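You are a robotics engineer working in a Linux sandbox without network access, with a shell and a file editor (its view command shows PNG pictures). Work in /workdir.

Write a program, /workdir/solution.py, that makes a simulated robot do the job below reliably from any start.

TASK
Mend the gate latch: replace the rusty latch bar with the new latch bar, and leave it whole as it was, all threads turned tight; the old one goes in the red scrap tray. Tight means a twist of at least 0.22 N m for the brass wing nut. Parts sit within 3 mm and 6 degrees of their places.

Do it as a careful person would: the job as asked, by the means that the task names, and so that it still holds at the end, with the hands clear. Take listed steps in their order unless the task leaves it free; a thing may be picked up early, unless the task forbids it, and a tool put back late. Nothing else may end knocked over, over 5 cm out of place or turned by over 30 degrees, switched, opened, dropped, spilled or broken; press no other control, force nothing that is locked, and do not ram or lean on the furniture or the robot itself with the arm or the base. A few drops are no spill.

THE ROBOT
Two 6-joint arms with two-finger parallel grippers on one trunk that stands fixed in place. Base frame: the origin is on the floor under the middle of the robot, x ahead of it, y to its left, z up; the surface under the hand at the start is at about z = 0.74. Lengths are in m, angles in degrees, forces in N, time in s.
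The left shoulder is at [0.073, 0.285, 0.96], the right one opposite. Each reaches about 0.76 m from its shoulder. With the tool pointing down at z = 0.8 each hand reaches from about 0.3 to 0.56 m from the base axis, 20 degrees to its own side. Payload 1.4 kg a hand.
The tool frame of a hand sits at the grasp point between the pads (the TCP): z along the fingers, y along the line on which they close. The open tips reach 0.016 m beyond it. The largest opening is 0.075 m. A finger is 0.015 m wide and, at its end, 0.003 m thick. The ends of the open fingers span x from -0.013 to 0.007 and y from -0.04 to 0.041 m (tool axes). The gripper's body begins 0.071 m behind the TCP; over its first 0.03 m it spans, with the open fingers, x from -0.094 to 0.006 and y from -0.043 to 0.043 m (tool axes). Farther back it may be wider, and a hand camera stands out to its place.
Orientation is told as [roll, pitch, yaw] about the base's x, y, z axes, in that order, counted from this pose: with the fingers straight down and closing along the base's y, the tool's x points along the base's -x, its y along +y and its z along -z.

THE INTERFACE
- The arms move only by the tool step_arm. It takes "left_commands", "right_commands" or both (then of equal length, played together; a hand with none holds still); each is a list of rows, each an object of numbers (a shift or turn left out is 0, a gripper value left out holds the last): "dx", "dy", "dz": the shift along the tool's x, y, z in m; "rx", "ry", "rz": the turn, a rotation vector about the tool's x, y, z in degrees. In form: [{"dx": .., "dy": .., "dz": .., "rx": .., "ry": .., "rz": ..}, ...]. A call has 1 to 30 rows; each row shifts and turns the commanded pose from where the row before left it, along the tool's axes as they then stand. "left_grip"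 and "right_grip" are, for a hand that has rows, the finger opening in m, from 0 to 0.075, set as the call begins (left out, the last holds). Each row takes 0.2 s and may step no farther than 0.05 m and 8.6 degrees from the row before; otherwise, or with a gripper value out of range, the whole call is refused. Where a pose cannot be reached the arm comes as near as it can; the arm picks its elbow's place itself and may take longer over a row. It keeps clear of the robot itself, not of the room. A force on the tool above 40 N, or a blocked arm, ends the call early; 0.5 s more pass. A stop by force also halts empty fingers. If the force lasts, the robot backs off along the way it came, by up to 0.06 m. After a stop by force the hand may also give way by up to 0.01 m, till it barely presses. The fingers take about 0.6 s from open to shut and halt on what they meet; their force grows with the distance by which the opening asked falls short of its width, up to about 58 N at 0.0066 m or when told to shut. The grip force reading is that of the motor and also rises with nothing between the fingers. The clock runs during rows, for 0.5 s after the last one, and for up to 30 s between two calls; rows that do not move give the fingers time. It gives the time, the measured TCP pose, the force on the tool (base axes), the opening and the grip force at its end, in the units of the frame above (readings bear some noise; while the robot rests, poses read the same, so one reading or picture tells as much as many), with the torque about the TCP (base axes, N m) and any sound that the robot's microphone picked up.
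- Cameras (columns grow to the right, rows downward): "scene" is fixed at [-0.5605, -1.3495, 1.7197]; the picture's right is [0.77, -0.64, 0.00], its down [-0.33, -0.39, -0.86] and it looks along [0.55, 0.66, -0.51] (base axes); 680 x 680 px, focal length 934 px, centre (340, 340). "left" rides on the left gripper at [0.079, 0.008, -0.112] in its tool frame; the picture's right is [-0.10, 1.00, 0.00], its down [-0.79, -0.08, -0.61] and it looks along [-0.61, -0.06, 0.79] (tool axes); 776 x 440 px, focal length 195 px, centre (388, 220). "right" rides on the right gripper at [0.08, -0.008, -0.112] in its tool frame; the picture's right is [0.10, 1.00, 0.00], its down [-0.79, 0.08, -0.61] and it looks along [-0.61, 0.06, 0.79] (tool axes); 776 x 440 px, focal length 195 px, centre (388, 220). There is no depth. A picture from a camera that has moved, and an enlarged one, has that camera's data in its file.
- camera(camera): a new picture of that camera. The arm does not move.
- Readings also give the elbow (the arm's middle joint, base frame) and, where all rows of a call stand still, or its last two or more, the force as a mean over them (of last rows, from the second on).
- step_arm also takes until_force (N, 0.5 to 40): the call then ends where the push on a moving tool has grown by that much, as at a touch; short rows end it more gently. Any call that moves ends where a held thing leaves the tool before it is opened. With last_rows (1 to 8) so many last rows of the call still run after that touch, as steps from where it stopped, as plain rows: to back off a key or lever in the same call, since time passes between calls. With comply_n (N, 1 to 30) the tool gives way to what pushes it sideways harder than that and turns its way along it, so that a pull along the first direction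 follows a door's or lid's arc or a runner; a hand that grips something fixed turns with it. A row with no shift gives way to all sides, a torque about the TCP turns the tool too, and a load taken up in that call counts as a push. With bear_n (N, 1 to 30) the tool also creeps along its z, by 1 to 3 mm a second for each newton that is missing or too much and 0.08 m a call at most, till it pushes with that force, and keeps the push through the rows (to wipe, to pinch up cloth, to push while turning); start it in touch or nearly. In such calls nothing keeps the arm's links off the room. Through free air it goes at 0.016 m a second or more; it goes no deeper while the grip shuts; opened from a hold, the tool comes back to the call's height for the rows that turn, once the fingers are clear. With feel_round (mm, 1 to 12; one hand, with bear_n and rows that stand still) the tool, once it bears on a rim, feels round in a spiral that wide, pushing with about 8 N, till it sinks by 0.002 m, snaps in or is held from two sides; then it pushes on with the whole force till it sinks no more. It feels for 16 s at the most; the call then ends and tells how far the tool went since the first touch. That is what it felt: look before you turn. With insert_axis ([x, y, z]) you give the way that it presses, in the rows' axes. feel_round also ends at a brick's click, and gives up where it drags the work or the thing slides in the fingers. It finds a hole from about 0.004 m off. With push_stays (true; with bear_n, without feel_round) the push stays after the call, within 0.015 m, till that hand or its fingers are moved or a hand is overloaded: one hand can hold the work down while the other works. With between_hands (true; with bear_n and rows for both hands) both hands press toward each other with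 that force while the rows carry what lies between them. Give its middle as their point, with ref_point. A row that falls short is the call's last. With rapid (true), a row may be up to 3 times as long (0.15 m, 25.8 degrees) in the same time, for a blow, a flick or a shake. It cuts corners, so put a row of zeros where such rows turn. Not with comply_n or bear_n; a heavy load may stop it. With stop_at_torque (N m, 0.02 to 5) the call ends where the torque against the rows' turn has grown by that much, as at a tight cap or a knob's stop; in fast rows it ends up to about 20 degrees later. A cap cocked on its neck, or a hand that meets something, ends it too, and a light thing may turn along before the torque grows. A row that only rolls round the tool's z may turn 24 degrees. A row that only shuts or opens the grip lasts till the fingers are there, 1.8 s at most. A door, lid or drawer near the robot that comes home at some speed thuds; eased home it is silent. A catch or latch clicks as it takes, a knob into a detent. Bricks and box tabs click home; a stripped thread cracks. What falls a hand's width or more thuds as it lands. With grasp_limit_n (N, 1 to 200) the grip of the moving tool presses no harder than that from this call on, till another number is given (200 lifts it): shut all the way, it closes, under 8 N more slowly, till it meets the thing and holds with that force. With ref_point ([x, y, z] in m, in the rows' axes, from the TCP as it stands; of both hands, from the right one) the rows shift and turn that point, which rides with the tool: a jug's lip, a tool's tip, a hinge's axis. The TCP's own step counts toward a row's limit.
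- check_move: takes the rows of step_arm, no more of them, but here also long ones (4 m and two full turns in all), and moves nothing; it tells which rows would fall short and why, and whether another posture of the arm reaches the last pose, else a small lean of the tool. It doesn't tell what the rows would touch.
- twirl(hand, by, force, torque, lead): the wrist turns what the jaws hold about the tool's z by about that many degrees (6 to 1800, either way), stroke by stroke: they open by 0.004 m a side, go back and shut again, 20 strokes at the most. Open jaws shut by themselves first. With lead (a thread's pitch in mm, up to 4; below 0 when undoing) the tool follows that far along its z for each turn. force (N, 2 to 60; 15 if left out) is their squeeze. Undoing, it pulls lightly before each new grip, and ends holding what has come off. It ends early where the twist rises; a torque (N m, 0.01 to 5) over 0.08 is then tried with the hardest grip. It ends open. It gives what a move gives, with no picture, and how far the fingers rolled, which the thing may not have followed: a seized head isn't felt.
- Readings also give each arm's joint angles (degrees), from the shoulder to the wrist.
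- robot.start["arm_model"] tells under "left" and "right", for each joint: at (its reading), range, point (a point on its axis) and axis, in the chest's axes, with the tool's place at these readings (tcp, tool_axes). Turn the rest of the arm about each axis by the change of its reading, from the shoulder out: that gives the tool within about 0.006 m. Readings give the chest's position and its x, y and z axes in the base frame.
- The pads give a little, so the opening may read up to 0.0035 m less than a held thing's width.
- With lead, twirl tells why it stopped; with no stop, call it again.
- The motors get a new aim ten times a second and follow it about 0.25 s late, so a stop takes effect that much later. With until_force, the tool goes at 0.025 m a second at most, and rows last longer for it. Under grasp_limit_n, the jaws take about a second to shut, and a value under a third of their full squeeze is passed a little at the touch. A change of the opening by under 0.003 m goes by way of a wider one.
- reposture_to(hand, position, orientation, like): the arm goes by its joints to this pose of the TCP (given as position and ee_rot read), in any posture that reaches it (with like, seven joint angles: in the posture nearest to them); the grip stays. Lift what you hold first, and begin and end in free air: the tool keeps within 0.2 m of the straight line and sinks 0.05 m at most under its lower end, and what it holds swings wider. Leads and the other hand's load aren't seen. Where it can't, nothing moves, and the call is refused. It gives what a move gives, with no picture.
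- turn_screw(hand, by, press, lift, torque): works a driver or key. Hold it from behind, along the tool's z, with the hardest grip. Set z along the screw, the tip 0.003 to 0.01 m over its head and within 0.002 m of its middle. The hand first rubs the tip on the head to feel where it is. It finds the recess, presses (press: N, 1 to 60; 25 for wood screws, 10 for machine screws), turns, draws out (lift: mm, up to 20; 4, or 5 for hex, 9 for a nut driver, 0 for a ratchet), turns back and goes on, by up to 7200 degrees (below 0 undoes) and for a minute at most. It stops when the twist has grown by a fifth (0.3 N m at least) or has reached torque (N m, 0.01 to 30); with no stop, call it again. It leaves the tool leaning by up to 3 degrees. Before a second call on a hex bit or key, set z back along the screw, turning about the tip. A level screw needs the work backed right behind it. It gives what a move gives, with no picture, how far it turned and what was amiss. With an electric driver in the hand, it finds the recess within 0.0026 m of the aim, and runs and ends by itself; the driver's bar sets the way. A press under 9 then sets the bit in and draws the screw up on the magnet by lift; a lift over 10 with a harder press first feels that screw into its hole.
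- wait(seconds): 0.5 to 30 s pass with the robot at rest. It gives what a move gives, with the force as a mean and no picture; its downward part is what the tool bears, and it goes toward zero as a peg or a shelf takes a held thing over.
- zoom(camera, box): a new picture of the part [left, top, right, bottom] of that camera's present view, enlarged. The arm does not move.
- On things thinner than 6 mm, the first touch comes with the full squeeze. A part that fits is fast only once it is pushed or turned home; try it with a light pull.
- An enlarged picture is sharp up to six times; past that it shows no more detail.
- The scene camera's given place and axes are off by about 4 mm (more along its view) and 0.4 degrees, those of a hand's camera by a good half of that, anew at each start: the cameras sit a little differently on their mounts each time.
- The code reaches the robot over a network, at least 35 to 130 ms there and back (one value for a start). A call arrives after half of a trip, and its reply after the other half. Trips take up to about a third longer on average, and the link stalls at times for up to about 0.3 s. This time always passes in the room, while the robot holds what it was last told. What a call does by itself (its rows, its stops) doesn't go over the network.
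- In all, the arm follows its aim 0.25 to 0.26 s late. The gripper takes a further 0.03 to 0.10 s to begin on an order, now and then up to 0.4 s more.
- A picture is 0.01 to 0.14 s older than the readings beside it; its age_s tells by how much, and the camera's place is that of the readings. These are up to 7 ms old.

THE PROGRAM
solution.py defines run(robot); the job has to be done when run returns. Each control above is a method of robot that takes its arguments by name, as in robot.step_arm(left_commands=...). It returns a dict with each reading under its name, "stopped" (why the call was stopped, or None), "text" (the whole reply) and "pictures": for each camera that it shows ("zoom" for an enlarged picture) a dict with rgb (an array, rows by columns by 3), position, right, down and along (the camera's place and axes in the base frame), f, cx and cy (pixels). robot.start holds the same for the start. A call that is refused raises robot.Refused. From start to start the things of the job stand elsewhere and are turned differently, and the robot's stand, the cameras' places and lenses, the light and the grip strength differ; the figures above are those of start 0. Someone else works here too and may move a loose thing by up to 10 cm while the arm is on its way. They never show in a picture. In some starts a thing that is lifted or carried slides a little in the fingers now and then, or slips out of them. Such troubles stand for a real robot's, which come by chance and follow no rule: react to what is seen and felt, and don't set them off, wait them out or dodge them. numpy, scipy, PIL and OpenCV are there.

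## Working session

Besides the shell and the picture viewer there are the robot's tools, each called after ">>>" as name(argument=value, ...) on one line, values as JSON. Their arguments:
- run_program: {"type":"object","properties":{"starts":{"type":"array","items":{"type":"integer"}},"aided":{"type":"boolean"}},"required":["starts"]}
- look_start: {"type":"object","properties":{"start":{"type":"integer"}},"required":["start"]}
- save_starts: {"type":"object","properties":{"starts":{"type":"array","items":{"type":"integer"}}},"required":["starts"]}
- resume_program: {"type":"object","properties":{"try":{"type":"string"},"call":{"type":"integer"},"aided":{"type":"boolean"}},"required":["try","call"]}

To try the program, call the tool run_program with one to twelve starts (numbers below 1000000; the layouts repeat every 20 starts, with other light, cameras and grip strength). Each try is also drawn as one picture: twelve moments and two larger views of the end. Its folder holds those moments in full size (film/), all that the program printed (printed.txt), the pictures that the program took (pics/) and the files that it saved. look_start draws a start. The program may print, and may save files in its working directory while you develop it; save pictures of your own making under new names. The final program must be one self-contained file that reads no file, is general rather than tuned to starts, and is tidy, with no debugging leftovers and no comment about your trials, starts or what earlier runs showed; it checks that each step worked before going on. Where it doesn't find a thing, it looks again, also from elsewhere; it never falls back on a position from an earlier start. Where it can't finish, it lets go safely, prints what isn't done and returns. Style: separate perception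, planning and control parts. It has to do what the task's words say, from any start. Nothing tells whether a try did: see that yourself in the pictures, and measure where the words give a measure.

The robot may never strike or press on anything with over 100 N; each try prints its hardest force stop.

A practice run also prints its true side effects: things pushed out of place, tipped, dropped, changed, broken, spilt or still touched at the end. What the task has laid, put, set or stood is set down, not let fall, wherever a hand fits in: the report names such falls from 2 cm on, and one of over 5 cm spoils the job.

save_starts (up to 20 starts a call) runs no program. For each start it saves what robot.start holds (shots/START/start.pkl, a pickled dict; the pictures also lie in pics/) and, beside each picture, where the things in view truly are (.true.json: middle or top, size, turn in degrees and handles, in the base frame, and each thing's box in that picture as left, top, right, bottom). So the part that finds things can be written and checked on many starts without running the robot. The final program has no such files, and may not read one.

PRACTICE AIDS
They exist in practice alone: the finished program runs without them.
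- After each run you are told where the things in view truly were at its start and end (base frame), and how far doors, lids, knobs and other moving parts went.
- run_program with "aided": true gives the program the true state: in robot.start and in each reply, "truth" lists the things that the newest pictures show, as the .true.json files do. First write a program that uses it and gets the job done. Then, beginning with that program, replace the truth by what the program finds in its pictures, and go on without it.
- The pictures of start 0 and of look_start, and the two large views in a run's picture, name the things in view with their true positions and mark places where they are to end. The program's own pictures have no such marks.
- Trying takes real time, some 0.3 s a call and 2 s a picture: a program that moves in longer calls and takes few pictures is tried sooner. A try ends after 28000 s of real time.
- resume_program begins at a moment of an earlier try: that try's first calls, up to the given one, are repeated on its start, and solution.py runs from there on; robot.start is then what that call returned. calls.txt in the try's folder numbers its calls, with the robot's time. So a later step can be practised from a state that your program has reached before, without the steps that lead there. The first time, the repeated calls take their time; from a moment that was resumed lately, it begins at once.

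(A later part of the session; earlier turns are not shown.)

```bash
cd /workdir && cat src/h_job.py
```

```text
class Worker:
    """Looking, taking and putting, with one arm at a time."""

    WIDE_OPEN = 0.075
    RUB = np.r_[circle(1.0 * MM, count=8), np.zeros((1, 2))]

    def __init__(self, robot):
        self.scene = Scene(robot)
        self.arms = {side: Arm(robot, side, self.scene.calibration) for side in Calibration.SIDES}
        self.planner = Planner(self.scene, self.arms)
        self.resting = set()
        self.lost = {self.scene.board}

    def travel(self, arm, goal, grip=None):
        """Bring a hand to a pose by a free way, after the other has made room."""
        for other in self.arms.values():
            if other is not arm:
                self.rest(other)
        self.resting.discard(arm)
        self.planner.active = arm
        self._go(arm, goal, grip)

    def rest(self, arm):
        if arm not in self.resting:
            self._go(arm, Planner.RESTS[arm.side])
            self.resting.add(arm)

    def _go(self, arm, goal, grip=None):
        change, way = difference(goal, arm.aim), []
        if grip and grip < arm.opening - 3 * MM:
            arm.grip(grip)
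        if np.linalg.norm(change[:2]) > 0.012 or np.linalg.norm(change[3:]) > 8 * DEG:
            opening = grip or arm.opening
            way, _ = self.planner.route(arm, arm.aim, goal, opening, arm.held, arm.in_hand)
        if arm.held:
            arm.move(way + [goal], stride=0.015, swing=6)
        else:
            arm.move(way + [goal], grip, stride=0.035, swing=12)

    def look(self, arm, wide=False):
        """A picture, by which the arm is corrected if it is over the board."""
        scene = self.scene
        view = scene.picture(arm, wide)
        offset = np.abs(apply(inverse(scene.board.pose), arm.pose[:3, 3])[:2])
        if np.all(offset < (0.2, 0.13)) and not scene.align(arm, view):
            if np.all(offset < (0.15, 0.055)):
                self.lost.add(scene.board)
                raise Trouble("the latch board is not where it was")
        return view

    def overlook(self, point, arms=None, yaw=0.0, height=0.9):
        arm, pose = self.planner.vantage(point, arms, yaw, height)
        self.travel(arm, pose, self.WIDE_OPEN)
        return arm

    def find_board(self):
        """Look from high up for the board, and for the leaflet that stands behind it."""
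        scene, arm = self.scene, self.arms["right"]
        for lookout in [None] * (scene.board.pose is None) + Planner.LOOKOUTS:
            if lookout is not None:
                self.travel(arm, lookout, self.WIDE_OPEN)
            view = scene.picture(arm, wide=True)
            glimpsed = scene.board not in self.lost or scene.glimpse_board(view)
            if glimpsed and scene.align(arm, view):
                self.lost.discard(scene.board)
                if scene.sight_leaflet(view) > 1:
                    break
        if scene.board in self.lost:
            raise Trouble("the latch board is nowhere to be seen")

    def find(self, thing):
        """Search for a thing where it was, from several sides, and then all over the table."""
        scene, best = self.scene, 0.0
        if thing is scene.board:
            return self.find_board()
        near = [] if thing.pose is None else [(thing.middle, yaw) for yaw in (0, 70, -70)]
        anywhere = [(scene.board.middle + (x, y, 0), 0)
                    for x in (0, 0.12, -0.1) for y in (0, -0.3, 0.27, -0.15, 0.14)]
        for count, (point, yaw) in enumerate(near + anywhere, 1):
            arm = self.overlook(point, yaw=yaw)
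            for wide in (False, True):
                view, least = self.look(arm, wide), max(best, Scene.LIKELY)
                best = max(best, scene.seek(view, thing, shift(*point), 0.15 + 0.15 * wide, least))
                if best > Scene.SURE or (best and wide and count >= len(near)):
                    return self.lost.discard(thing)
        raise Trouble(f"the {thing.name} is nowhere to be seen")

    def hover(self, arm, part, grasp, opening):
        """Go over a part and measure it. Tells whether it lies much as it was thought to."""
        thought = part.pose
        self.travel(arm, raised(thought @ grasp.pose, Planner.HOVER), opening)
        if not self.scene.measure(self.look(arm), part):
            raise Trouble(f"the {part.name} is not where it was")
        return apart(thought, part.pose, part.kind.solid.extremes) < 3 * part.kind.coarseness * MM

    def close_in(self, arm, part, grasp):
        """Lower the open fingers round a part that has just been measured, and shut them.

        Beside a flat part they go right down to the ground."""
        goal = part.pose @ grasp.pose
        arm.move([raised(goal, 22 * MM), goal], stride=0.008)
        seen = self.scene.measure(self.look(arm), part, spread(1.5, 1, 1, 2), least=0.6)
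        if arm.lag > 5 * MM or not seen:
            raise Trouble(f"the {part.name} is not between the fingers")
        arm.settle(part.pose @ grasp.pose, 1.0 * MM, tries=3)
        if part.lies_flat:
            arm.follow([raised(arm.aim, -3.5 * MM)])
        self.shut(arm, part, grasp)

    def shut(self, arm, part, grasp):
        if np.linalg.norm((arm.pose - arm.aim)[:2, 3]) > 6 * MM:
            raise Trouble(f"the hand is held up beside the {part.name}")
        arm.grip(0.0)
        if not max(1 * MM, grasp.width - 4.5 * MM) < arm.opening < grasp.width + 2.5 * MM:
            raise Trouble(f"the fingers have not got the {part.name}")

    def grab(self, part, targets, arms=None, grasps=None):
        """Grip a part so that it can go to one of the targets(part), and return the plan.

        Where no one grasp serves well, the part is first moved to a better place."""
        def onward():
            return self.planner.transfer(part, targets(part), arms, grasps)

        for _ in range(5):
            plan = direct = onward()
            if not direct or (part.toppled and direct.cost > 8):
                relays = self.planner.relay_spots(part, onward)
                plan = cheapest(filter(None, [direct, self.planner.transfer(part, relays)]))
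            if not plan:
                raise Trouble(f"no arm has room to take the {part.name}")
            if self.hover(plan.arm, part, plan.grasp, plan.grasp.opening):
                self.close_in(plan.arm, part, plan.grasp)
                plan.arm.take_on(part)
                if plan is direct:
                    return plan
                self.lift(plan.arm)
                self.put(plan.arm, relays)
        raise Trouble(f"the {part.name} does not stay put")

    def lift(self, arm):
        """Raise the held part, straight off the studs if it is among them."""
        part, start = arm.held, arm.aim
        lowest = part.outline[:, 2].min() - TABLE
        rise = 12 * MM + max(0.0, STUD_TOP - lowest) * (lowest > WOOD + 5 * MM)
        for goal in interpolate([start, raised(start, 7 * MM if part.toppled else rise)], 0.02):
            arm.follow(interpolate([arm.aim, goal], 0.005))
            if arm.lag < -(8 + part.kind.weight) * MM:
                with contextlib.suppress(Trouble):
                    self.check_hold(arm)
                    if not self.scene.on_stud(part):
                        continue
                arm.follow(interpolate([arm.aim, start], 0.005))
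                raise Trouble(f"the {part.name} is caught")
        self.check_hold(arm)

    def check_hold(self, arm):
        """Measure how the held part sits in the fingers, unless it is only being set upright."""
        if arm.hold.sidelong:
            return
        if not self.scene.measure_held(self.look(arm), arm):
            raise Trouble(f"the {arm.held.name} has shifted in the fingers")
        arm.in_hand = inverse(arm.pose) @ arm.held.pose

    def bring(self, arm, targets, height):
        """Carry the held part to so high over the best of some targets, and return that."""
        just_above = [(raised(target, 4 * MM), cost) for target, cost in targets]
        plan = self.planner.transfer(arm.held, just_above, [arm], [arm.hold])
        if not plan:
            raise Trouble(f"there is no room to put the {arm.held.name} down")
        target = raised(plan.target, -4 * MM)
        self.travel(arm, raised(target @ arm.hold.pose, height))
        return target

    def press_down(self, arm, goal, farthest=16):
        """Lower the hand to goal, and on till what it holds bears on something."""
        for depth in np.arange(3, farthest, 2) * MM:
            arm.follow(interpolate([arm.aim, raised(goal, -depth)], 0.003))
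            if arm.lag > 2.2 * MM:
                return
        raise Trouble(f"the {arm.held.name} has not touched down")

    def let_go(self, arm, opening=None):
        """Open the fingers where they are and draw them up."""
        arm.give_up()
        arm.follow([arm.pose])
        arm.grip(opening or min(self.WIDE_OPEN, arm.opening + 12 * MM))
        arm.move([raised(arm.aim, np.clip(0.9 - arm.aim[2, 3], 0, Planner.HOVER))], stride=0.01)

    def put(self, arm, targets):
        """Set the held part down at the best of some targets, and see how it lies."""
        part, target = arm.held, self.bring(arm, targets, 12 * MM)
        with contextlib.suppress(Trouble):
            self.check_hold(arm)
        self.press_down(arm, target @ arm.hold.pose)
        self.let_go(arm)
        view = self.look(arm)
        if not (self.scene.measure(view, part) or self.scene.seek(view, part, shift(*part.middle), 0.05)):
            raise Trouble(f"the {part.name} does not lie where it was put")

    def move_part(self, part, targets):
        arm = self.grab(part, targets).arm
        self.lift(arm)
        self.put(arm, targets(part))

    def over_seat(self, arm, height, yaw=0.0, aside=(0.0, 0.0)):
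        """The tool's pose that has the held part so high over its seat."""
        return self.scene.seat(arm.held) @ planar(*aside, height, yaw) @ arm.hold.pose

    def need_room(self, arm, poses):
        if self.planner.room(arm, poses, arm.opening, arm.held).min() < -0.2:
            raise Trouble(f"the {arm.held.name} sits too far askew in the fingers")

    def work_down(self, arm, height, slack, yaw=0.0):
        """Lower the held part along its studs till it is within slack of a height over its seat.

        Where it sticks, it is rubbed round toward the studs' axes. Tells whether it got there."""
        part, scene = arm.held, self.scene
        holes, aside = np.array(part.kind.holes) * MM, np.zeros(2)
        way = interpolate([arm.aim, self.over_seat(arm, height, yaw)], 1.5 * MM)
        for _ in range(6):
            self.need_room(arm, [raised(way[-1], slack)])
            arm.follow(way)
            self.check_hold(arm)
            seen = apply(scene.from_seat(part), holes)
            if scene.on_stud(part) and seen[:, 2].max() < height + slack:
                return True
            aside = np.clip(aside - 0.8 * seen[:, :2].mean(axis=0), -4 * MM, 4 * MM)
            way = [self.over_seat(arm, height, yaw, aside + step) for step in self.RUB]
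        return False

    def thread_on(self, arm, sink, yaw=0.0):
        """Bring the held part's holes onto their studs, and so far below the tops of these."""
        part = arm.held
        mouth, holes = STUD_TOP - part.seat[2, 3], np.array(part.kind.holes) * MM
        self.need_room(arm, [self.over_seat(arm, mouth + 10 * MM, yaw)])
        self.travel(arm, self.over_seat(arm, mouth + 10 * MM, yaw))
        for _ in range(3):
            self.check_hold(arm)
            way = [self.over_seat(arm, mouth + height * MM, yaw) for height in (4, 2)]
            self.need_room(arm, way)
            arm.move(way, stride=0.004)
            self.check_hold(arm)
            arm.settle(self.over_seat(arm, mouth + MM, yaw), 0.5 * MM, apply(arm.in_hand, holes))
            if self.work_down(arm, mouth - 5.5 * MM, 5.5 * MM - sink, yaw):
                return
            arm.move([raised(arm.aim, 15 * MM)], stride=0.004)
        raise Trouble(f"the {part.name} does not go onto its stud")

    def recover(self):
        """Set down whatever a hand still holds, let go and back off."""
        for arm in set(self.arms.values()) - self.resting:
            with contextlib.suppress(Trouble):
                if arm.held and not self.scene.on_stud(arm.held):
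                    spots = self.planner.free_spots(arm.held)
                    if arm.held is self.scene.rusty_bar:
                        spots += self.planner.tray_spots(arm.held)
                    self.put(arm, spots)
                    continue
            with contextlib.suppress(Trouble):
                if arm.held:
                    self.press_down(arm, arm.aim, farthest=200)
            with contextlib.suppress(Trouble):
                self.let_go(arm)
```

```bash
cd /workdir && cat src/i_job.py
```

```text
class NutWorker(Worker):
    """Undoing and tightening wing nuts, stroke by stroke."""

    FREE_HEIGHT = TABLE + STUD_TOP - 3 * MM
    TWIST = 0.38
    TWIST_AT_A_SLIP = 0.27
    TWIST_PER_DEGREE = 0.021
    MOST_TURNS = 10

    def __init__(self, robot):
        super().__init__(robot)
        self.tight = set()

    def plan_turning(self, nut):
        plan = self.planner.turning(nut)
        if not plan:
            raise Trouble(f"no arm has room to turn the {nut.name}")
        return plan

    def regrip(self, nut, plan, undoing):
        """The grasp on a nut that leaves the longest stroke, and the hand's yaw for it."""
        wings = yaw_of(self.scene.from_seat(nut))
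        if undoing:
            yaw = plan.low + (wings + 90 - plan.low) % plan.period
        else:
            yaw = plan.high - (plan.high - wings - 90) % plan.period
        return nut_grasp(yaw - wings, plan.lean), yaw

    def swing(self, nut, plan, yaws, heights, grip=None, arch=0.0):
        """Turn the hand round a nut's stud between two yaws and two heights over the seat."""
        steps = np.linspace(*np.transpose([yaws, heights]), int(abs(yaws[1] - yaws[0]) / 15) + 2)
        steps[:-1, 1] += arch
        plan.arm.follow([raised(self.scene.seat(nut), height) @ nut_grasp(yaw, plan.lean).pose
                         for yaw, height in steps[1:]], grip)

    def stroke(self, nut, plan, start, end, press=0.0):
        """Turn the gripped nut along its thread."""
        rise, height = PITCH * (end - start) / 360, self.scene.from_seat(nut)[2, 3] - press
        width = plan.arm.opening
        self.swing(nut, plan, (start, end), (height, height + rise))
        nut.pose = nut.pose @ planar(0, 0, rise, end - start)
        if abs(plan.arm.opening - width) > 2 * MM:
            raise Trouble(f"the fingers have slipped off the {nut.name}")

    def centre_on_stud(self, nut, height):
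        nut.pose = self.scene.seat(nut) @ planar(0, 0, height, yaw_of(self.scene.from_seat(nut)))

    def measure_on_stud(self, arm, nut):
        """Measure a nut on its stud and return its height over the seat."""
        scene, view = self.scene, self.look(arm)
        expected = scene.from_seat(nut)[2, 3]
        if not scene.measure(view, nut, spread(0.7, 1, 1.5, 8)):
            raise Trouble(f"the {nut.name} is not as it was left")
        self.centre_on_stud(nut, (expected + scene.from_seat(nut)[2, 3]) / 2)
        return scene.from_seat(nut)[2, 3]

    def grip_on_stud(self, nut, plan, undoing):
        """Come down on a nut that is on its stud and grip it. Returns the hand's yaw."""
        grasp, yaw = self.regrip(nut, plan, undoing)
        before = yaw_of(nut.pose)
        if not self.hover(plan.arm, nut, grasp, Planner.ROUND_THE_WINGS):
            raise Trouble(f"the {nut.name} has moved")
        self.close_in(plan.arm, nut, grasp)
        self.centre_on_stud(nut, self.scene.from_seat(nut)[2, 3])
        return yaw + wrap(yaw_of(nut.pose) - before)

    def grip_anew(self, nut, plan, yaw, undoing):
        """Open, swing back and grip the nut again. Returns the hand's yaw."""
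        arm, height = plan.arm, self.scene.from_seat(nut)[2, 3]
        self.swing(nut, plan, (yaw, yaw), (height, height), Planner.ROUND_THE_WINGS)
        grasp, start = self.regrip(nut, plan, undoing)
        self.swing(nut, plan, (yaw, start), (height, height), arch=5 * MM)
        arm.learn()
        before = yaw_of(nut.pose)
        self.measure_on_stud(arm, nut)
        change = wrap(yaw_of(nut.pose) - before)
        if abs(change) > 2:
            arm.move([nut.pose @ grasp.pose])
        arm.settle(nut.pose @ grasp.pose, 1.5 * MM, tries=2)
        self.shut(arm, nut, grasp)
        return start + change

    def comes_off(self, arm, nut):
        """Pull lightly on a gripped nut near the top of its stud. If it follows, keep it."""
        aim, before, resting = arm.aim, arm.pose[2, 3], nut.pose
        arm.take_on(nut)
        arm.follow([raised(aim, before - aim[2, 3] + lift * MM) for lift in (2.5, 5)])
        if arm.pose[2, 3] - before > 2.8 * MM:
            return True
        arm.follow([aim])
        arm.give_up()
        nut.pose = resting
        return False

    def unscrew(self, nut):
        """Undo a nut and lay it aside."""
        plan = self.plan_turning(nut)
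        arm, yaw = plan.arm, self.grip_on_stud(nut, plan, undoing=True)
        self.tight.discard(nut)
        for _ in range(self.MOST_TURNS * 360 // plan.period):
            self.stroke(nut, plan, yaw, plan.high)
            if nut.pose[2, 3] > self.FREE_HEIGHT and self.comes_off(arm, nut):
                self.lift(arm)
                return self.put(arm, self.planner.free_spots(nut))
            yaw = self.grip_anew(nut, plan, plan.high, undoing=True)
        raise Trouble(f"the {nut.name} does not come off")

    def fetch(self, nut, plan):
        """Pick a nut up in a grasp that serves for turning it."""
        def on_its_stud(_):
            return [(self.scene.seat(nut) @ planar(0, 0, 12 * MM, plan.high - yaw), 0.0) for yaw in yaws]

        yaws = range(0, 360, 90)
        self.grab(nut, on_its_stud, [plan.arm], [nut_grasp(yaw, plan.lean) for yaw in yaws])
        self.lift(plan.arm)

    def start_thread(self, nut, plan):
        """Turn the held nut onto its stud, pressing lightly, till it holds against a pull."""
        arm, scene, span = plan.arm, self.scene, plan.high - plan.low - 4
        for _ in range(3):
            yaw = plan.low + span - hand_angles(arm.hold.pose)[2]
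            self.thread_on(arm, 0.5 * MM, yaw)
            height = scene.from_seat(nut)[2, 3]
            way = [self.over_seat(arm, height - 3 * MM - PITCH * angle / 360, yaw - angle)
                   for angle in np.linspace(0, span, int(span / 8) + 2)]
            self.need_room(arm, way)
            arm.follow(way)
            if not self.comes_off(arm, nut):
                return self.centre_on_stud(nut, height - PITCH * span / 360)
        raise Trouble(f"the {nut.name} does not catch its thread")

    def turn_home(self, nut, plan, yaw, drags):
        """One stroke, in short steps once the nut is nearly down. Tells whether it got tight.

        drags collects what the wrist reads while the nut runs free."""
        twists = [0.26]
        while yaw > plan.low + 1:
            free_run = (self.scene.from_seat(nut)[2, 3] - 1.4 * MM) / PITCH * 360
            angle = max(free_run, (self.TWIST + 0.08 - max(twists[-1], 0.0)) / self.TWIST_PER_DEGREE)
            start, yaw = yaw, max(plan.low, yaw - angle)
            self.stroke(nut, plan, start, yaw, press=1 * MM)
            if free_run > 270:
                drags.append(plan.arm.torque[2])
                continue
            twists.append(plan.arm.torque[2] - max(0.05, np.median(drags)))
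            if twists[-1] > self.TWIST or min(twists[-3:]) > self.TWIST_AT_A_SLIP:
                return True
        return False

    def screw_tight(self, nut):
        """Put a nut on and turn it till the twist is well over what counts as tight."""
        plan, drags = self.plan_turning(nut), [0.1]
        arm, yaw = plan.arm, None
        if self.scene.on_stud(nut):
            yaw = self.grip_on_stud(nut, plan, undoing=False)
            self.comes_off(arm, nut)
        else:
            self.fetch(nut, plan)
        if arm.held:
            self.start_thread(nut, plan)
            yaw = self.grip_anew(nut, plan, plan.low, undoing=False)
        for _ in range(self.MOST_TURNS * 360 // plan.period):
            if self.turn_home(nut, plan, yaw, drags):
                self.tight.add(nut)
                self.let_go(arm, Planner.ROUND_THE_WINGS)
                if self.measure_on_stud(arm, nut) > 2 * MM:
                    self.unscrew(nut)
                return
            yaw = self.grip_anew(nut, plan, plan.low, undoing=False)
        raise Trouble(f"the {nut.name} does not get tight")


class Mender(NutWorker):
    """The job: it always does next what the places of the parts show to be missing."""

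    ATTEMPTS = 7
    SEARCHES = 3
    SLIDE = 18 * MM
    SURVEY_VIEWS = ((0, 0.92, 1.0), (60, 0.87, 0.6), (-60, 0.87, 0.8), (0, 0.95, 1.0))

    def __init__(self, robot):
        super().__init__(robot)
        self.surveyed, self.room_made, self.unchecked = False, False, set()

    def survey(self, board):
        """Let each arm learn its errors from several views of the board, and look round."""
        scene = self.scene
        for side, thing, end in (("left", scene.tray, -0.12), ("right", scene.new_bar, 0.1)):
            arm, sightings = self.arms[side], 0
            for yaw, height, share in self.SURVEY_VIEWS:
                self.overlook(apply(board.pose, (end * share, 0, 0)), [arm], yaw, height)
                views = (scene.picture(arm, wide) for wide in (False, True))
                sightings += any(scene.align(arm, view) for view in views)
            if sightings < 3:
                raise Trouble(f"the {side} camera does not make out the latch board")
            view = self.look(arm, wide=True)
            scene.sight_leaflet(view)
            if scene.seek(view, thing, arm.pose, 0.4) < Scene.SURE:
                self.lost.add(thing)
        self.surveyed = True

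    def make_room(self, board):
        """Slide the board by the bar's knob a little way from the robot, and find it again."""
        bar, ahead = self.scene.rusty_bar, shift(self.SLIDE)
        arm = self.grab(bar, lambda _: [(ahead @ bar.pose, 0.0)]).arm
        arm.give_up()
        self.room_made = True
        arm.shove(self.SLIDE)
        self.let_go(arm)
        self.lost |= {board, bar}

    def set_upright(self, part):
        self.move_part(part, self.planner.righting_spots)

    def lay_aside(self, part):
        self.move_part(part, self.planner.free_spots)

    def scrap(self, bar):
        """Lay the bar in the tray, which is looked for before the bar is taken and on arrival."""
        scene, spots = self.scene, self.planner.tray_spots
        self.find(scene.tray)
        if scene.in_tray(bar):
            return
        arm = self.grab(bar, spots).arm
        self.lift(arm)
        self.bring(arm, spots(bar), 45 * MM)
        self.check_hold(arm)
        if not scene.seek(self.look(arm, wide=True), scene.tray, scene.tray.pose, 0.15, 0.6):
            raise Trouble("the scrap tray is not where it was")
        self.bring(arm, spots(bar), 40 * MM)
        self.put(arm, spots(bar))

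    def fit(self, part):
        """Lay a part over its studs and down on its seat, or straighten it there."""
        def seats(_):
            return [(scene.seat(part) @ turn(z=yaw), 2.0 * bool(yaw))
                    for yaw in range(0, 360, part.kind.symmetry)]

        scene, symmetry = self.scene, part.kind.symmetry
        plan = self.grab(part, seats)
        arm, yaw = plan.arm, yaw_of(inverse(scene.seat(part)) @ plan.target)
        part.pose = part.pose @ turn(z=-symmetry * round(yaw / symmetry))
        arm.take_on(part)
        astray = apart(part.pose, scene.seat(part), part.kind.solid.extremes)
        if astray > 0.025 or not scene.on_stud(part):
            self.lift(arm)
            self.thread_on(arm, 3 * MM)
        for height in np.arange(1.5 * MM, max(scene.from_seat(part)[2, 3], 2 * MM), 7 * MM)[::-1]:
            if not self.work_down(arm, height, 3 * MM):
                raise Trouble(f"the {part.name} sticks on its stud")
        self.press_down(arm, self.over_seat(arm, 0.0))
        self.let_go(arm)
        self.unchecked |= {part, scene.new_bar}
        if not scene.measure(self.look(arm), part):
            raise Trouble(f"the {part.name} does not lie where it was put")

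    def fasten(self, nut):
        self.screw_tight(nut)
        if self.tight == set(self.scene.nuts):
            self.unchecked = {self.scene.new_bar, self.scene.rosette, self.scene.strap}

    def inspect(self, part):
        """Measure a fitted part again, from more sides if it does not seem to be in its place."""
        scene, seen = self.scene, False
        self.unchecked.discard(part)
        for yaw in (0, 50, -50):
            view = self.look(self.overlook(part.middle, yaw=yaw, height=0.865))
            seen |= scene.measure(view, part, spread(1.5, 0.4, 0.5, 3), least=0.6)
            if seen and scene.seated(part):
                return
        if not seen:
            raise Trouble(f"the {part.name} is not as it was left")

    def steps(self):
        """What is still to be done, in its order."""
        scene = self.scene
        fittings = [scene.new_bar, scene.rosette, scene.strap]
        yield from ((self.find, thing) for thing in [scene.board, scene.tray] + scene.parts
                    if thing in self.lost)
        if not self.surveyed:
            yield self.survey, scene.board
        if not scene.in_tray(scene.rusty_bar):
            if not self.room_made and any(map(self.planner.cramped, scene.nuts)):
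                yield self.make_room, scene.board
            for part in scene.nuts + [scene.strap, scene.rosette]:
                if part.kind is NUT and scene.on_stud(part):
                    yield self.unscrew, part
                if not (part.toppled or self.planner.lies_aside(part)):
                    yield self.lay_aside, part
            yield self.set_upright if scene.rusty_bar.toppled else self.scrap, scene.rusty_bar
        yield from ((self.set_upright, part) for part in fittings + scene.nuts if part.toppled)
        for part in fittings:
            if not scene.seated(part):
                yield from ((self.unscrew, nut) for nut in scene.nuts_on(part))
                yield self.fit, part
        yield from ((self.inspect, part) for part in fittings if part in self.unchecked)
        yield from ((self.fasten, nut) for nut in scene.nuts if nut not in self.tight)

    def shortcomings(self):
        scene = self.scene
        if not self.surveyed or scene.tray.pose is None or scene.new_bar.pose is None:
            return ["the job is not begun"]
        return (["the rusty bar is not in the scrap tray"] * (not scene.in_tray(scene.rusty_bar))
                + [f"the {part.name} is not in its place" for part in scene.parts[1:]
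                   if part in self.lost or not scene.seated(part)]
                + [f"the {nut.name} is not tight" for nut in scene.nuts if nut not in self.tight])

    def attempt(self, action, thing):
        """Do one step. If it fails, free the hands and have its thing looked for again."""
        try:
            action(thing)
        except Trouble as trouble:
            print(f"Setback: {trouble}.")
            self.planner.mishaps.append((self.planner.active.side, self.planner.active.aim))
            self.recover()
            self.lost.add(thing)

    def mend(self):
        for arm in self.arms.values():
            self.scene.calibrate_mount(arm)
        attempts = collections.Counter()
        while step := next(self.steps(), None):
            action, thing = step
            attempts[step] += 1
            if attempts[step] > (self.SEARCHES if action == self.find else self.ATTEMPTS):
                break
            self.attempt(action, thing)
            if thing not in self.lost:
                attempts[self.find, thing] = 0
        for arm in self.arms.values():
            with contextlib.suppress(Trouble):
                self.rest(arm)
        missing = self.shortcomings()
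        print(f"Not done: {'; '.join(missing)}." if missing else "The gate latch is mended.")


def run(robot):
    Mender(robot).mend()
```

```bash
cd /workdir && cat src/f_plan.py
```

```text
# ======================================================================================
# Planning
# ======================================================================================


class Trouble(Exception):
    """A step did not work."""


def hand_angles(pose):
    """Roll, lean and yaw of a tool pose."""
    (xx, _, _), (yx, _, _), (zx, zy, zz) = np.moveaxis(pose @ FINGERS_DOWN, (-2, -1), (0, 1))[:3, :3]
    return np.stack([np.arctan2(zy, zz), np.arctan2(-zx, np.hypot(xx, yx)),
                     np.arctan2(yx, xx)], axis=-1) / DEG


def hand_pose(position, angles):
    rotation = Rotation.from_euler("xyz", angles, degrees=True).as_matrix()
    return frame(rotation, position) @ FINGERS_DOWN


def interpolate(poses, stride=0.03, swing=6.5):
    """Evenly spaced tool poses after the first; a level load stays level between them."""
    path = []
    for start, end in zip(poses, poses[1:]):
        way, angles = end[:3, 3] - start[:3, 3], hand_angles(start)
        change = hand_angles(end) - angles
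        count = int(max(np.linalg.norm(way) / stride, np.linalg.norm(change) / swing)) + 1
        path += [hand_pose(start[:3, 3] + share * way, angles + share * change)
                 for share in np.arange(1, count + 1) / count]
    return path


def crowding(room):
    """The cost of having less than ample room."""
    return 12 * np.maximum(0.0, 1 - room) ** 2


def awkwardness(poses):
    """The cost of having the hand turned and tilted."""
    angles = hand_angles(poses)
    cost = np.sum((angles / (25, 28, 130)) ** 2, axis=-1)
    return np.where(poses[..., 2, 2] < -0.3, cost, np.inf)


def cheapest(plans):
    return min(plans, key=lambda plan: plan.cost, default=None)


@dataclass
class Transfer:
    """How one arm takes a part and where it puts it."""

    arm: "Arm"
    grasp: Grasp
    target: np.ndarray
    cost: float


@dataclass
class Turning:
    """How one arm works a nut: by strokes of period degrees, between two yaws over the seat."""

    arm: "Arm"
    lean: float
    low: float
    high: float
    period: float
    cost: float


class Planner:
    """Chooses arms, grasps and ways that keep clear of the room and of the robot itself."""

    RESTS = {"left": hand_pose((0.26, 0.32, 0.95), (0, 0, 0)),
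             "right": hand_pose((0.24, -0.52, 0.95), (0, 0, -45))}
    LOOKOUTS = [hand_pose((0.28, y, 0.955), (0, 0, yaw))
                for y, yaw in ((-0.15, 0), (-0.35, 25), (0.0, -25))]
    GUARDED_SHELF = (-1, -0.432, 0.793), (0.1336, 0.432, 0.854)
    GUARD = 31 * MM
    HOVER = 32 * MM
    LEAST_ROOM = -0.15
    ROUND_THE_WINGS = 46 * MM

    def __init__(self, scene, arms):
        self.scene, self.arms = scene, arms
        self.active, self.mishaps = arms["right"], []

    def room(self, arm, poses, opening, part=None, in_hand=None):
        """For each tool pose, the room that is left: 1 is ample and 0 is a touch.

        The fingers may touch part; with in_hand it is carried and has to keep clear as well."""
        poses, scene, kinematics = np.array(poses), self.scene, arm.kinematics
        joints, reached = arm.solve(poses)
        readings = joints - scene.calibration.offset(arm.side)
        low, high = kinematics.limits
        centres, radii = kinematics.balls(joints, opening)
        read_centres, _ = kinematics.balls(readings, opening)
        unguarded = box_distance(read_centres, *self.GUARDED_SHELF) - radii - self.GUARD
        upper_arm = np.linspace(*np.moveaxis(kinematics.chain(joints)[1][:, 1:3], 1, 0), 12, axis=1)
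        shares = [np.where(reached, 1.0, -1.0),
                  np.minimum(readings - low, high - readings) / (8 * DEG),
                  (165 - np.abs(hand_angles(poses)[:, 2])) / 5,
                  np.maximum(unguarded / 0.008, unguarded / 0.02),
                  (np.linalg.norm(upper_arm - centres[:, :1], axis=2) - 0.07) / 0.02]
        centres = apply(scene.calibration.stand(arm.side), centres)
        fine = on_both_fingers(poses, FINGER_SKIN, opening)
        fine = np.concatenate([fine, centres[:, :1] - (0, 0, 0.035)], axis=1)
        shares.append((fine[..., 2] - TABLE + 3 * MM) / (3 * MM))
        if in_hand is not None:
            load = apply(poses @ in_hand, part.kind.solid.extremes)
            fine, centres = (np.concatenate([points, load], axis=1) for points in (fine, centres))
            radii = np.r_[radii, np.zeros(load.shape[1])]
        shares.append((box_distance(centres, SHELF.low, SHELF.high) - radii) / 0.012)
        shares += self._room_round(arm, centres, radii) + self._headroom(poses, part)
        for solid, pose in scene.bodies(part):
            local = apply(inverse(pose), fine)
            gaps = box_distance(local, solid.low, solid.high)
            near = gaps < 3 * MM
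            if near.any():
                gaps[near] = solid.distance(local[near])
                shares.append((gaps + MM) / (3 * MM))
        room = np.min([share.reshape(len(poses), -1).min(axis=1) for share in shares], axis=0)
        return np.clip(room, -2, 1)

    def _headroom(self, poses, part):
        """The room that the palm and the camera have over what stands up from the board."""
        lowest = apply(poses, [*PALM.corners[0], CAMERA + (0.02, 0, 0.03)])[..., 2].min()
        tops = np.concatenate([apply(pose, solid.extremes)
                               for solid, pose in self.scene.bodies(part)])
        tops = tops[(tops[:, 2] > lowest - 8 * MM) & (tops[:, 0] > SHELF.high[0])]
        if not len(tops):
            return []
        tops = (tops - poses[:, None, :3, 3]) @ poses[:, :3, :3]
        return [(PALM.distance(tops) + 2 * MM) / 0.01,
                (np.linalg.norm(tops - CAMERA, axis=2) - 0.028) / 0.01]

    def _room_round(self, arm, centres, radii):
        """The room that balls have to the resting arm, the leaflet and the wall behind it."""
        other, = (each for each in self.arms.values() if each is not arm)
        rest, _ = other.kinematics.solve(self.RESTS[other.side][None])
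        joints = other.kinematics.chain(rest[0])[1]
        spine = np.r_[np.linspace(joints[:3], joints[1:4], 6).reshape(-1, 3),
                      other.kinematics.balls(rest, 0.0)[0][0]]
        gaps = np.linalg.norm(centres[..., None, :] - spine, axis=-1).min(axis=-1)
        shares = [(gaps - radii - 0.055) / 0.025]
        leaflet = self.scene.leaflet.pose
        if leaflet is not None:
            face = leaflet @ shift(y=-55 * MM) @ turn(x=-13.6)
            gaps = box_distance(apply(inverse(face), centres), (-0.21, 0, -1), (0.21, 1, 0.306))
            wall = leaflet[0, 3] + 0.075
            shares += [(gaps - radii) / 0.022, (wall - centres[..., 0] - radii) / 0.01]
        return shares

    def drawbacks(self, arm, poses, **sight):
        """The cost of tool poses that give a poor view, or near which things have gone wrong."""
        poses, mishaps = np.array(poses), 0.0
        for side, pose in self.mishaps:
            gaps = difference(pose, poses) / spread(30, 80, 10, 25)
            mishaps += (side == arm.side) * np.exp(-np.sum(gaps ** 2, axis=1))
        return self._shading(arm, poses, **sight) + mishaps ** 2

    def _shading(self, arm, poses, part=None, point=None, width=0.04):
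        """The cost of having the shelf or a bar's knob near the camera's line of sight.

        The camera looks at the fingertips and at part, or else at point and so wide round it."""
        shares = np.linspace(0.1, 0.85, 16)[:, None]
        ends = apply(poses, [(0, 0, FINGERTIP)]) if point is None else point
        eyes = apply(poses, [arm.given_mount[:3, 3]])
        line = eyes + shares * (ends - eyes)
        clear = [box_distance(line, SHELF.low, SHELF.high) / width]
        clear += [(np.linalg.norm(line - apply(bar.pose, KNOB), axis=-1) - 13 * MM) / 0.02
                  for bar in (self.scene.rusty_bar, self.scene.new_bar)
                  if bar is not part and bar.pose is not None and point is None]
        return 0.7 * crowding(np.min(clear / shares.T, axis=(0, 2)).clip(0))

    def _dislike(self, arm):
        return 0.5 * (arm is not self.active)

    def route(self, arm, start, goal, opening, part=None, in_hand=None):
        """Waypoints up, across and down, as low and as straight as there is room, and that room.

        A load that lies partly under something is first drawn out from there."""
        def lifted(pose, level):
            lowest = apply(pose, [(0, 0, FINGERTIP)])[:, 2]
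            if in_hand is not None:
                lowest = np.r_[lowest, apply(pose @ in_hand, part.kind.solid.extremes)[:, 2]]
            return raised(pose, max(0.0, level - lowest.min()))

        def room_along(way):
            poses = np.array(interpolate(way, 0.012, 6))
            return self.room(arm, np.r_[poses, raised(poses, -8 * MM)], opening, part, in_hand).min()

        def worth_of(sidestep):
            aside = shift(*sidestep) @ start
            poses = interpolate([start, aside, raised(aside, 0.08)], 0.008)
            return self.room(arm, poses, opening, part, in_hand).min() - 4 * np.hypot(*sidestep)

        way_out = []
        if in_hand is not None and ((start @ in_hand)[2, 3] < TABLE + 0.025 or part.toppled):
            start = lifted(start, TABLE + 0.012)
            if worth_of((0, 0)) < 0.8:
                sidesteps = itertools.product(np.arange(6) * 0.02, np.arange(-3, 3) * 0.02)
                way_out = [start, shift(*max(sidesteps, key=worth_of)) @ start]
                start = way_out[-1]
        detours = [None] + sorted(itertools.product((-0.06, -0.03, 0, 0.03, 0.06),
                                                    (-0.12, 0, 0.12), (0.5, 0.15, 0.85)),
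                                  key=lambda detour: np.hypot(*detour[:2]))
        ends = [lifted(pose, TABLE + 0.1) for pose in (start, goal)]
        enough = min(0.95, self.room(arm, ends, opening, part, in_hand).min() - 0.15)
        best = None, -np.inf
        for detour, level in itertools.product(detours, TABLE + np.array([0.078, 0.1, 0.14])):
            way = [lifted(start, level), lifted(goal, level)]
            if detour:
                angles = hand_angles(np.array(way))
                way.insert(1, hand_pose((way[0] + way[1])[:3, 3] / 2 + (*detour[:2], 0),
                                        angles[0] + detour[2] * (angles[1] - angles[0])))
            best = max(best, (way_out + way, room_along(way)), key=lambda entry: entry[1])
            if best[1] >= enough:
                break
        return best

    def vantage(self, point, arms=None, yaw=0.0, height=0.9):
        """An arm, and a pose from which it overlooks a point; without room, it stays."""
        choices = []
        changes = np.array(list(itertools.product(np.arange(-8, 5) * 0.025, np.arange(-3, 4) * 0.05,
                                                  (0, -12, -24), {0.0, -yaw})))
        for arm in arms or self.arms.values():
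            poses = [hand_pose((point[0] + x, point[1] + y, height), (0, lean, yaw + twist))
                     for x, y, lean, twist in changes]
            off_aim = changes - np.outer(changes[:, 2], (0.003, 0, 0, 0))
            costs = (np.sum((off_aim / (0.08, 0.12, 30, 60)) ** 2, axis=1) + self._dislike(arm)
                     + self.drawbacks(arm, poses, point=point, width=0.08))
            room = self.room(arm, poses, 0.075)
            costs = np.where(room > 0, costs + 3 * crowding(room), np.inf)
            choices.append((costs.min(), arm, poses[costs.argmin()]))
        cost, arm, pose = min(choices, key=lambda choice: choice[0])
        return arm, pose if cost < np.inf else arm.aim

    def turning(self, nut):
        """The best way to work a nut on its stud."""
        seat, plans = self.scene.seat(nut), []
        yaws = np.arange(-160, 161, 4) - yaw_of(seat)
        for arm, lean in itertools.product(self.arms.values(), LEANS):
            poses = np.array([seat @ nut_grasp(yaw, lean).pose for yaw in yaws])
            room = np.minimum(*(self.room(arm, raised(poses, height), self.ROUND_THE_WINGS, nut)
                                for height in (0.0, 13 * MM)))
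            drawbacks = self.drawbacks(arm, poses)
            for period, extra in ((180, 0.0), (90, 2.5)):
                count = period // 4 + 3
                for first in range(len(yaws) - count):
                    window = slice(first, first + count)
                    middle = yaws[window].mean() + yaw_of(seat)
                    cost = (crowding(room[window].min()) + self._dislike(arm) + extra
                            + drawbacks[window].max() + (lean / 20) ** 2 + (middle / 150) ** 2)
                    if room[window].min() > self.LEAST_ROOM:
                        plans.append(Turning(arm, lean, *yaws[window][[0, -1]], period, cost))
        return cheapest(plans)

    def cramped(self, nut):
        """Whether a nut is too near the robot's own shelf to be turned well."""
        if self.scene.seat(nut)[0, 3] > SHELF.high[0] + 0.06:
            return False
        plan = self.turning(nut)
        return not plan or plan.cost > 6

    def transfer(self, part, targets, arms=None, grasps=None):
        """The best way to bring a part to one of some targets, each given with a cost."""
        grasps = grasps or (part.kind.sidelong if part.toppled else part.kind.grasps)
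        plans = [plan for arm in arms or self.arms.values()
                 for plan in self._transfers(arm, part, targets, grasps)]
        plans = sorted(plans, key=lambda plan: plan.cost)[:8]
        for count, plan in enumerate(plans, 1):
            tool = plan.grasp.pose
            _, room = self.route(plan.arm, part.pose @ tool, plan.target @ tool, plan.grasp.width,
                                 part, inverse(tool))
            plan.cost += 0.5 * crowding(room)
            if room > 0.6:
                return cheapest(plans[:count])
        return cheapest(plans)

    def _transfers(self, arm, part, targets, grasps):
        """Ways for one arm that have room at both ends; the most promising are tried first."""
        if not targets:
            return []
        tools = np.array([grasp.pose for grasp in grasps])
        goals, extras = (np.array(column) for column in zip(*targets))
        taking = self._dislike(arm) + np.array([grasp.dislike for grasp in grasps])
        if arm.held is not part:
            taking += awkwardness(part.pose @ tools) * (4 if part.toppled else 1)
            taking += self._handling(arm, part, part.pose @ tools, grasps, beside=None)
        passing = apply(goals, part.kind.solid.extremes)
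        passing[..., 2] = SHELF.low[2]
        extras = extras + crowding(box_distance(passing, SHELF.low, SHELF.high).min(axis=1) / 0.012)
        least = taking + extras[:, None] + awkwardness(goals[:, None] @ tools)
        order, plans = np.argsort(least, axis=None)[:min(1500, np.isfinite(least).sum())], []
        for first in range(0, len(order), 100):
            where, how = np.unravel_index(order[first:first + 100], least.shape)
            if plans and cheapest(plans).cost <= least[where[0], how[0]]:
                break
            chosen = [grasps[index] for index in how]
            costs = self._handling(arm, part, goals[where] @ tools[how], chosen, beside=part)
            plans += [Transfer(arm, grasp, goal, cost) for grasp, goal, cost
                      in zip(chosen, goals[where], costs + least[where, how]) if cost < np.inf]
        return plans

    def _handling(self, arm, part, poses, grasps, beside):
        """The cost of gripping a part at some tool poses, and of coming or going with open hand.

        The open fingers have to keep clear of everything but beside."""
        shut, opened = np.transpose([(grasp.width, grasp.opening) for grasp in grasps])
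        room = np.min([self.room(arm, poses, shut, part)]
                      + [self.room(arm, raised(poses, height), opened, beside)
                         for height in np.linspace(0, self.HOVER, 4)], axis=0)
        cost = crowding(room) + self.drawbacks(arm, poses, part=part)
        return np.where(room > self.LEAST_ROOM, cost, np.inf)

    def spots(self, part):
        """Where a part may be laid aside: on the board's wood or, a bar, on the table beside it."""
        if part.kind is STRAP:
            spots = [(146, 0, 0), (146, 0, 180), *itertools.product((-110, -40), (-48, 48), (-90, 90))]
        elif part.kind in (NUT, ROSETTE):
            yaws = range(0, 360, 30 if part.kind is NUT else 45)
            spots = itertools.product((-140, -75, -10), (-48, 48), yaws)
        else:
            x, y = self.scene.tray.pose[0, 3], self.scene.board.pose[1, 3]
            return [planar(x + ahead, y - aside, TABLE, yaw) @ shift(-0.1) for ahead in (-0.04, 0.01)
                    for aside in (0.22, 0.28, 0.34) for yaw in range(0, 360, 30)]
        return [self.scene.board.pose @ planar(x * MM, y * MM, WOOD, yaw) for x, y, yaw in spots]

    def lies_aside(self, part):
        return tilt_of(part.pose) < 20 and min(apart(s, part.pose) for s in self.spots(part)) < 0.012

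    def free_spots(self, part):
        """The spots where nothing else lies: best near the part's seat, but not by the rosette's."""
        scene, outline, spots = self.scene, part.kind.solid.extremes, []
        taken = np.concatenate([other.outline for other in scene.parts if other is not part])
        taken = taken[taken[:, 2] < TABLE + WOOD + 6 * MM]
        for spot in self.spots(part):
            gap = np.linalg.norm(apply(spot, outline)[:, None] - taken, axis=2).min(initial=1)
            if gap > 0.02 and scene.clearance(part, raised(spot, 6 * MM)) > 3 * MM:
                by_rosette = apart(spot, scene.seat(scene.rosette)) < 0.06
                spots.append((spot, 2 * apart(spot, scene.seat(part)) + by_rosette))
        return spots

    def tray_spots(self, bar):
        """Poses for a bar lengthwise on the tray's floor."""
        places = itertools.product((0.0, -0.009, 0.009), (0.0, -0.015, 0.015), (0, 180))
        return [(self.scene.tray.pose @ planar(x, y, TRAY_FLOOR, yaw)
                 @ shift(-bar.kind.solid.middle[0]), 30 * np.hypot(x, y)) for x, y, yaw in places]

    def rolled_spots(self, part, rolls):
        """The free spots, with the part rolled toward its side by some angles, each at a cost."""
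        points = part.kind.solid.points / MM
        rests = [(resting(roll, 0, -apply(turn(x=roll), points)[:, 2].min()), extra)
                 for roll, extra in rolls.items()]
        return [(spot @ rest, cost + extra)
                for spot, cost in self.free_spots(part) for rest, extra in rests]

    def righting_spots(self, part):
        """Poses for a part that has toppled: upright, or so nearly that it tips upright."""
        return self.rolled_spots(part, {0: 0.0, 18: 0.4, -18: 0.4, 32: 1.1, -32: 1.1})

    def relay_spots(self, part, onward):
        """Some free spots that a part can be brought to, from which onward() finds a transfer."""
        actual, spots, targets = part.pose, self.rolled_spots(part, {90 * part.toppled: 0.0}), []
        if self.transfer(part, spots):
            for part.pose, cost in spots[::1 + 4 * (len(spots) > 24)]:
                if plan := onward():
                    targets.append((part.pose, cost + plan.cost))
        part.pose = actual
        return targets
```

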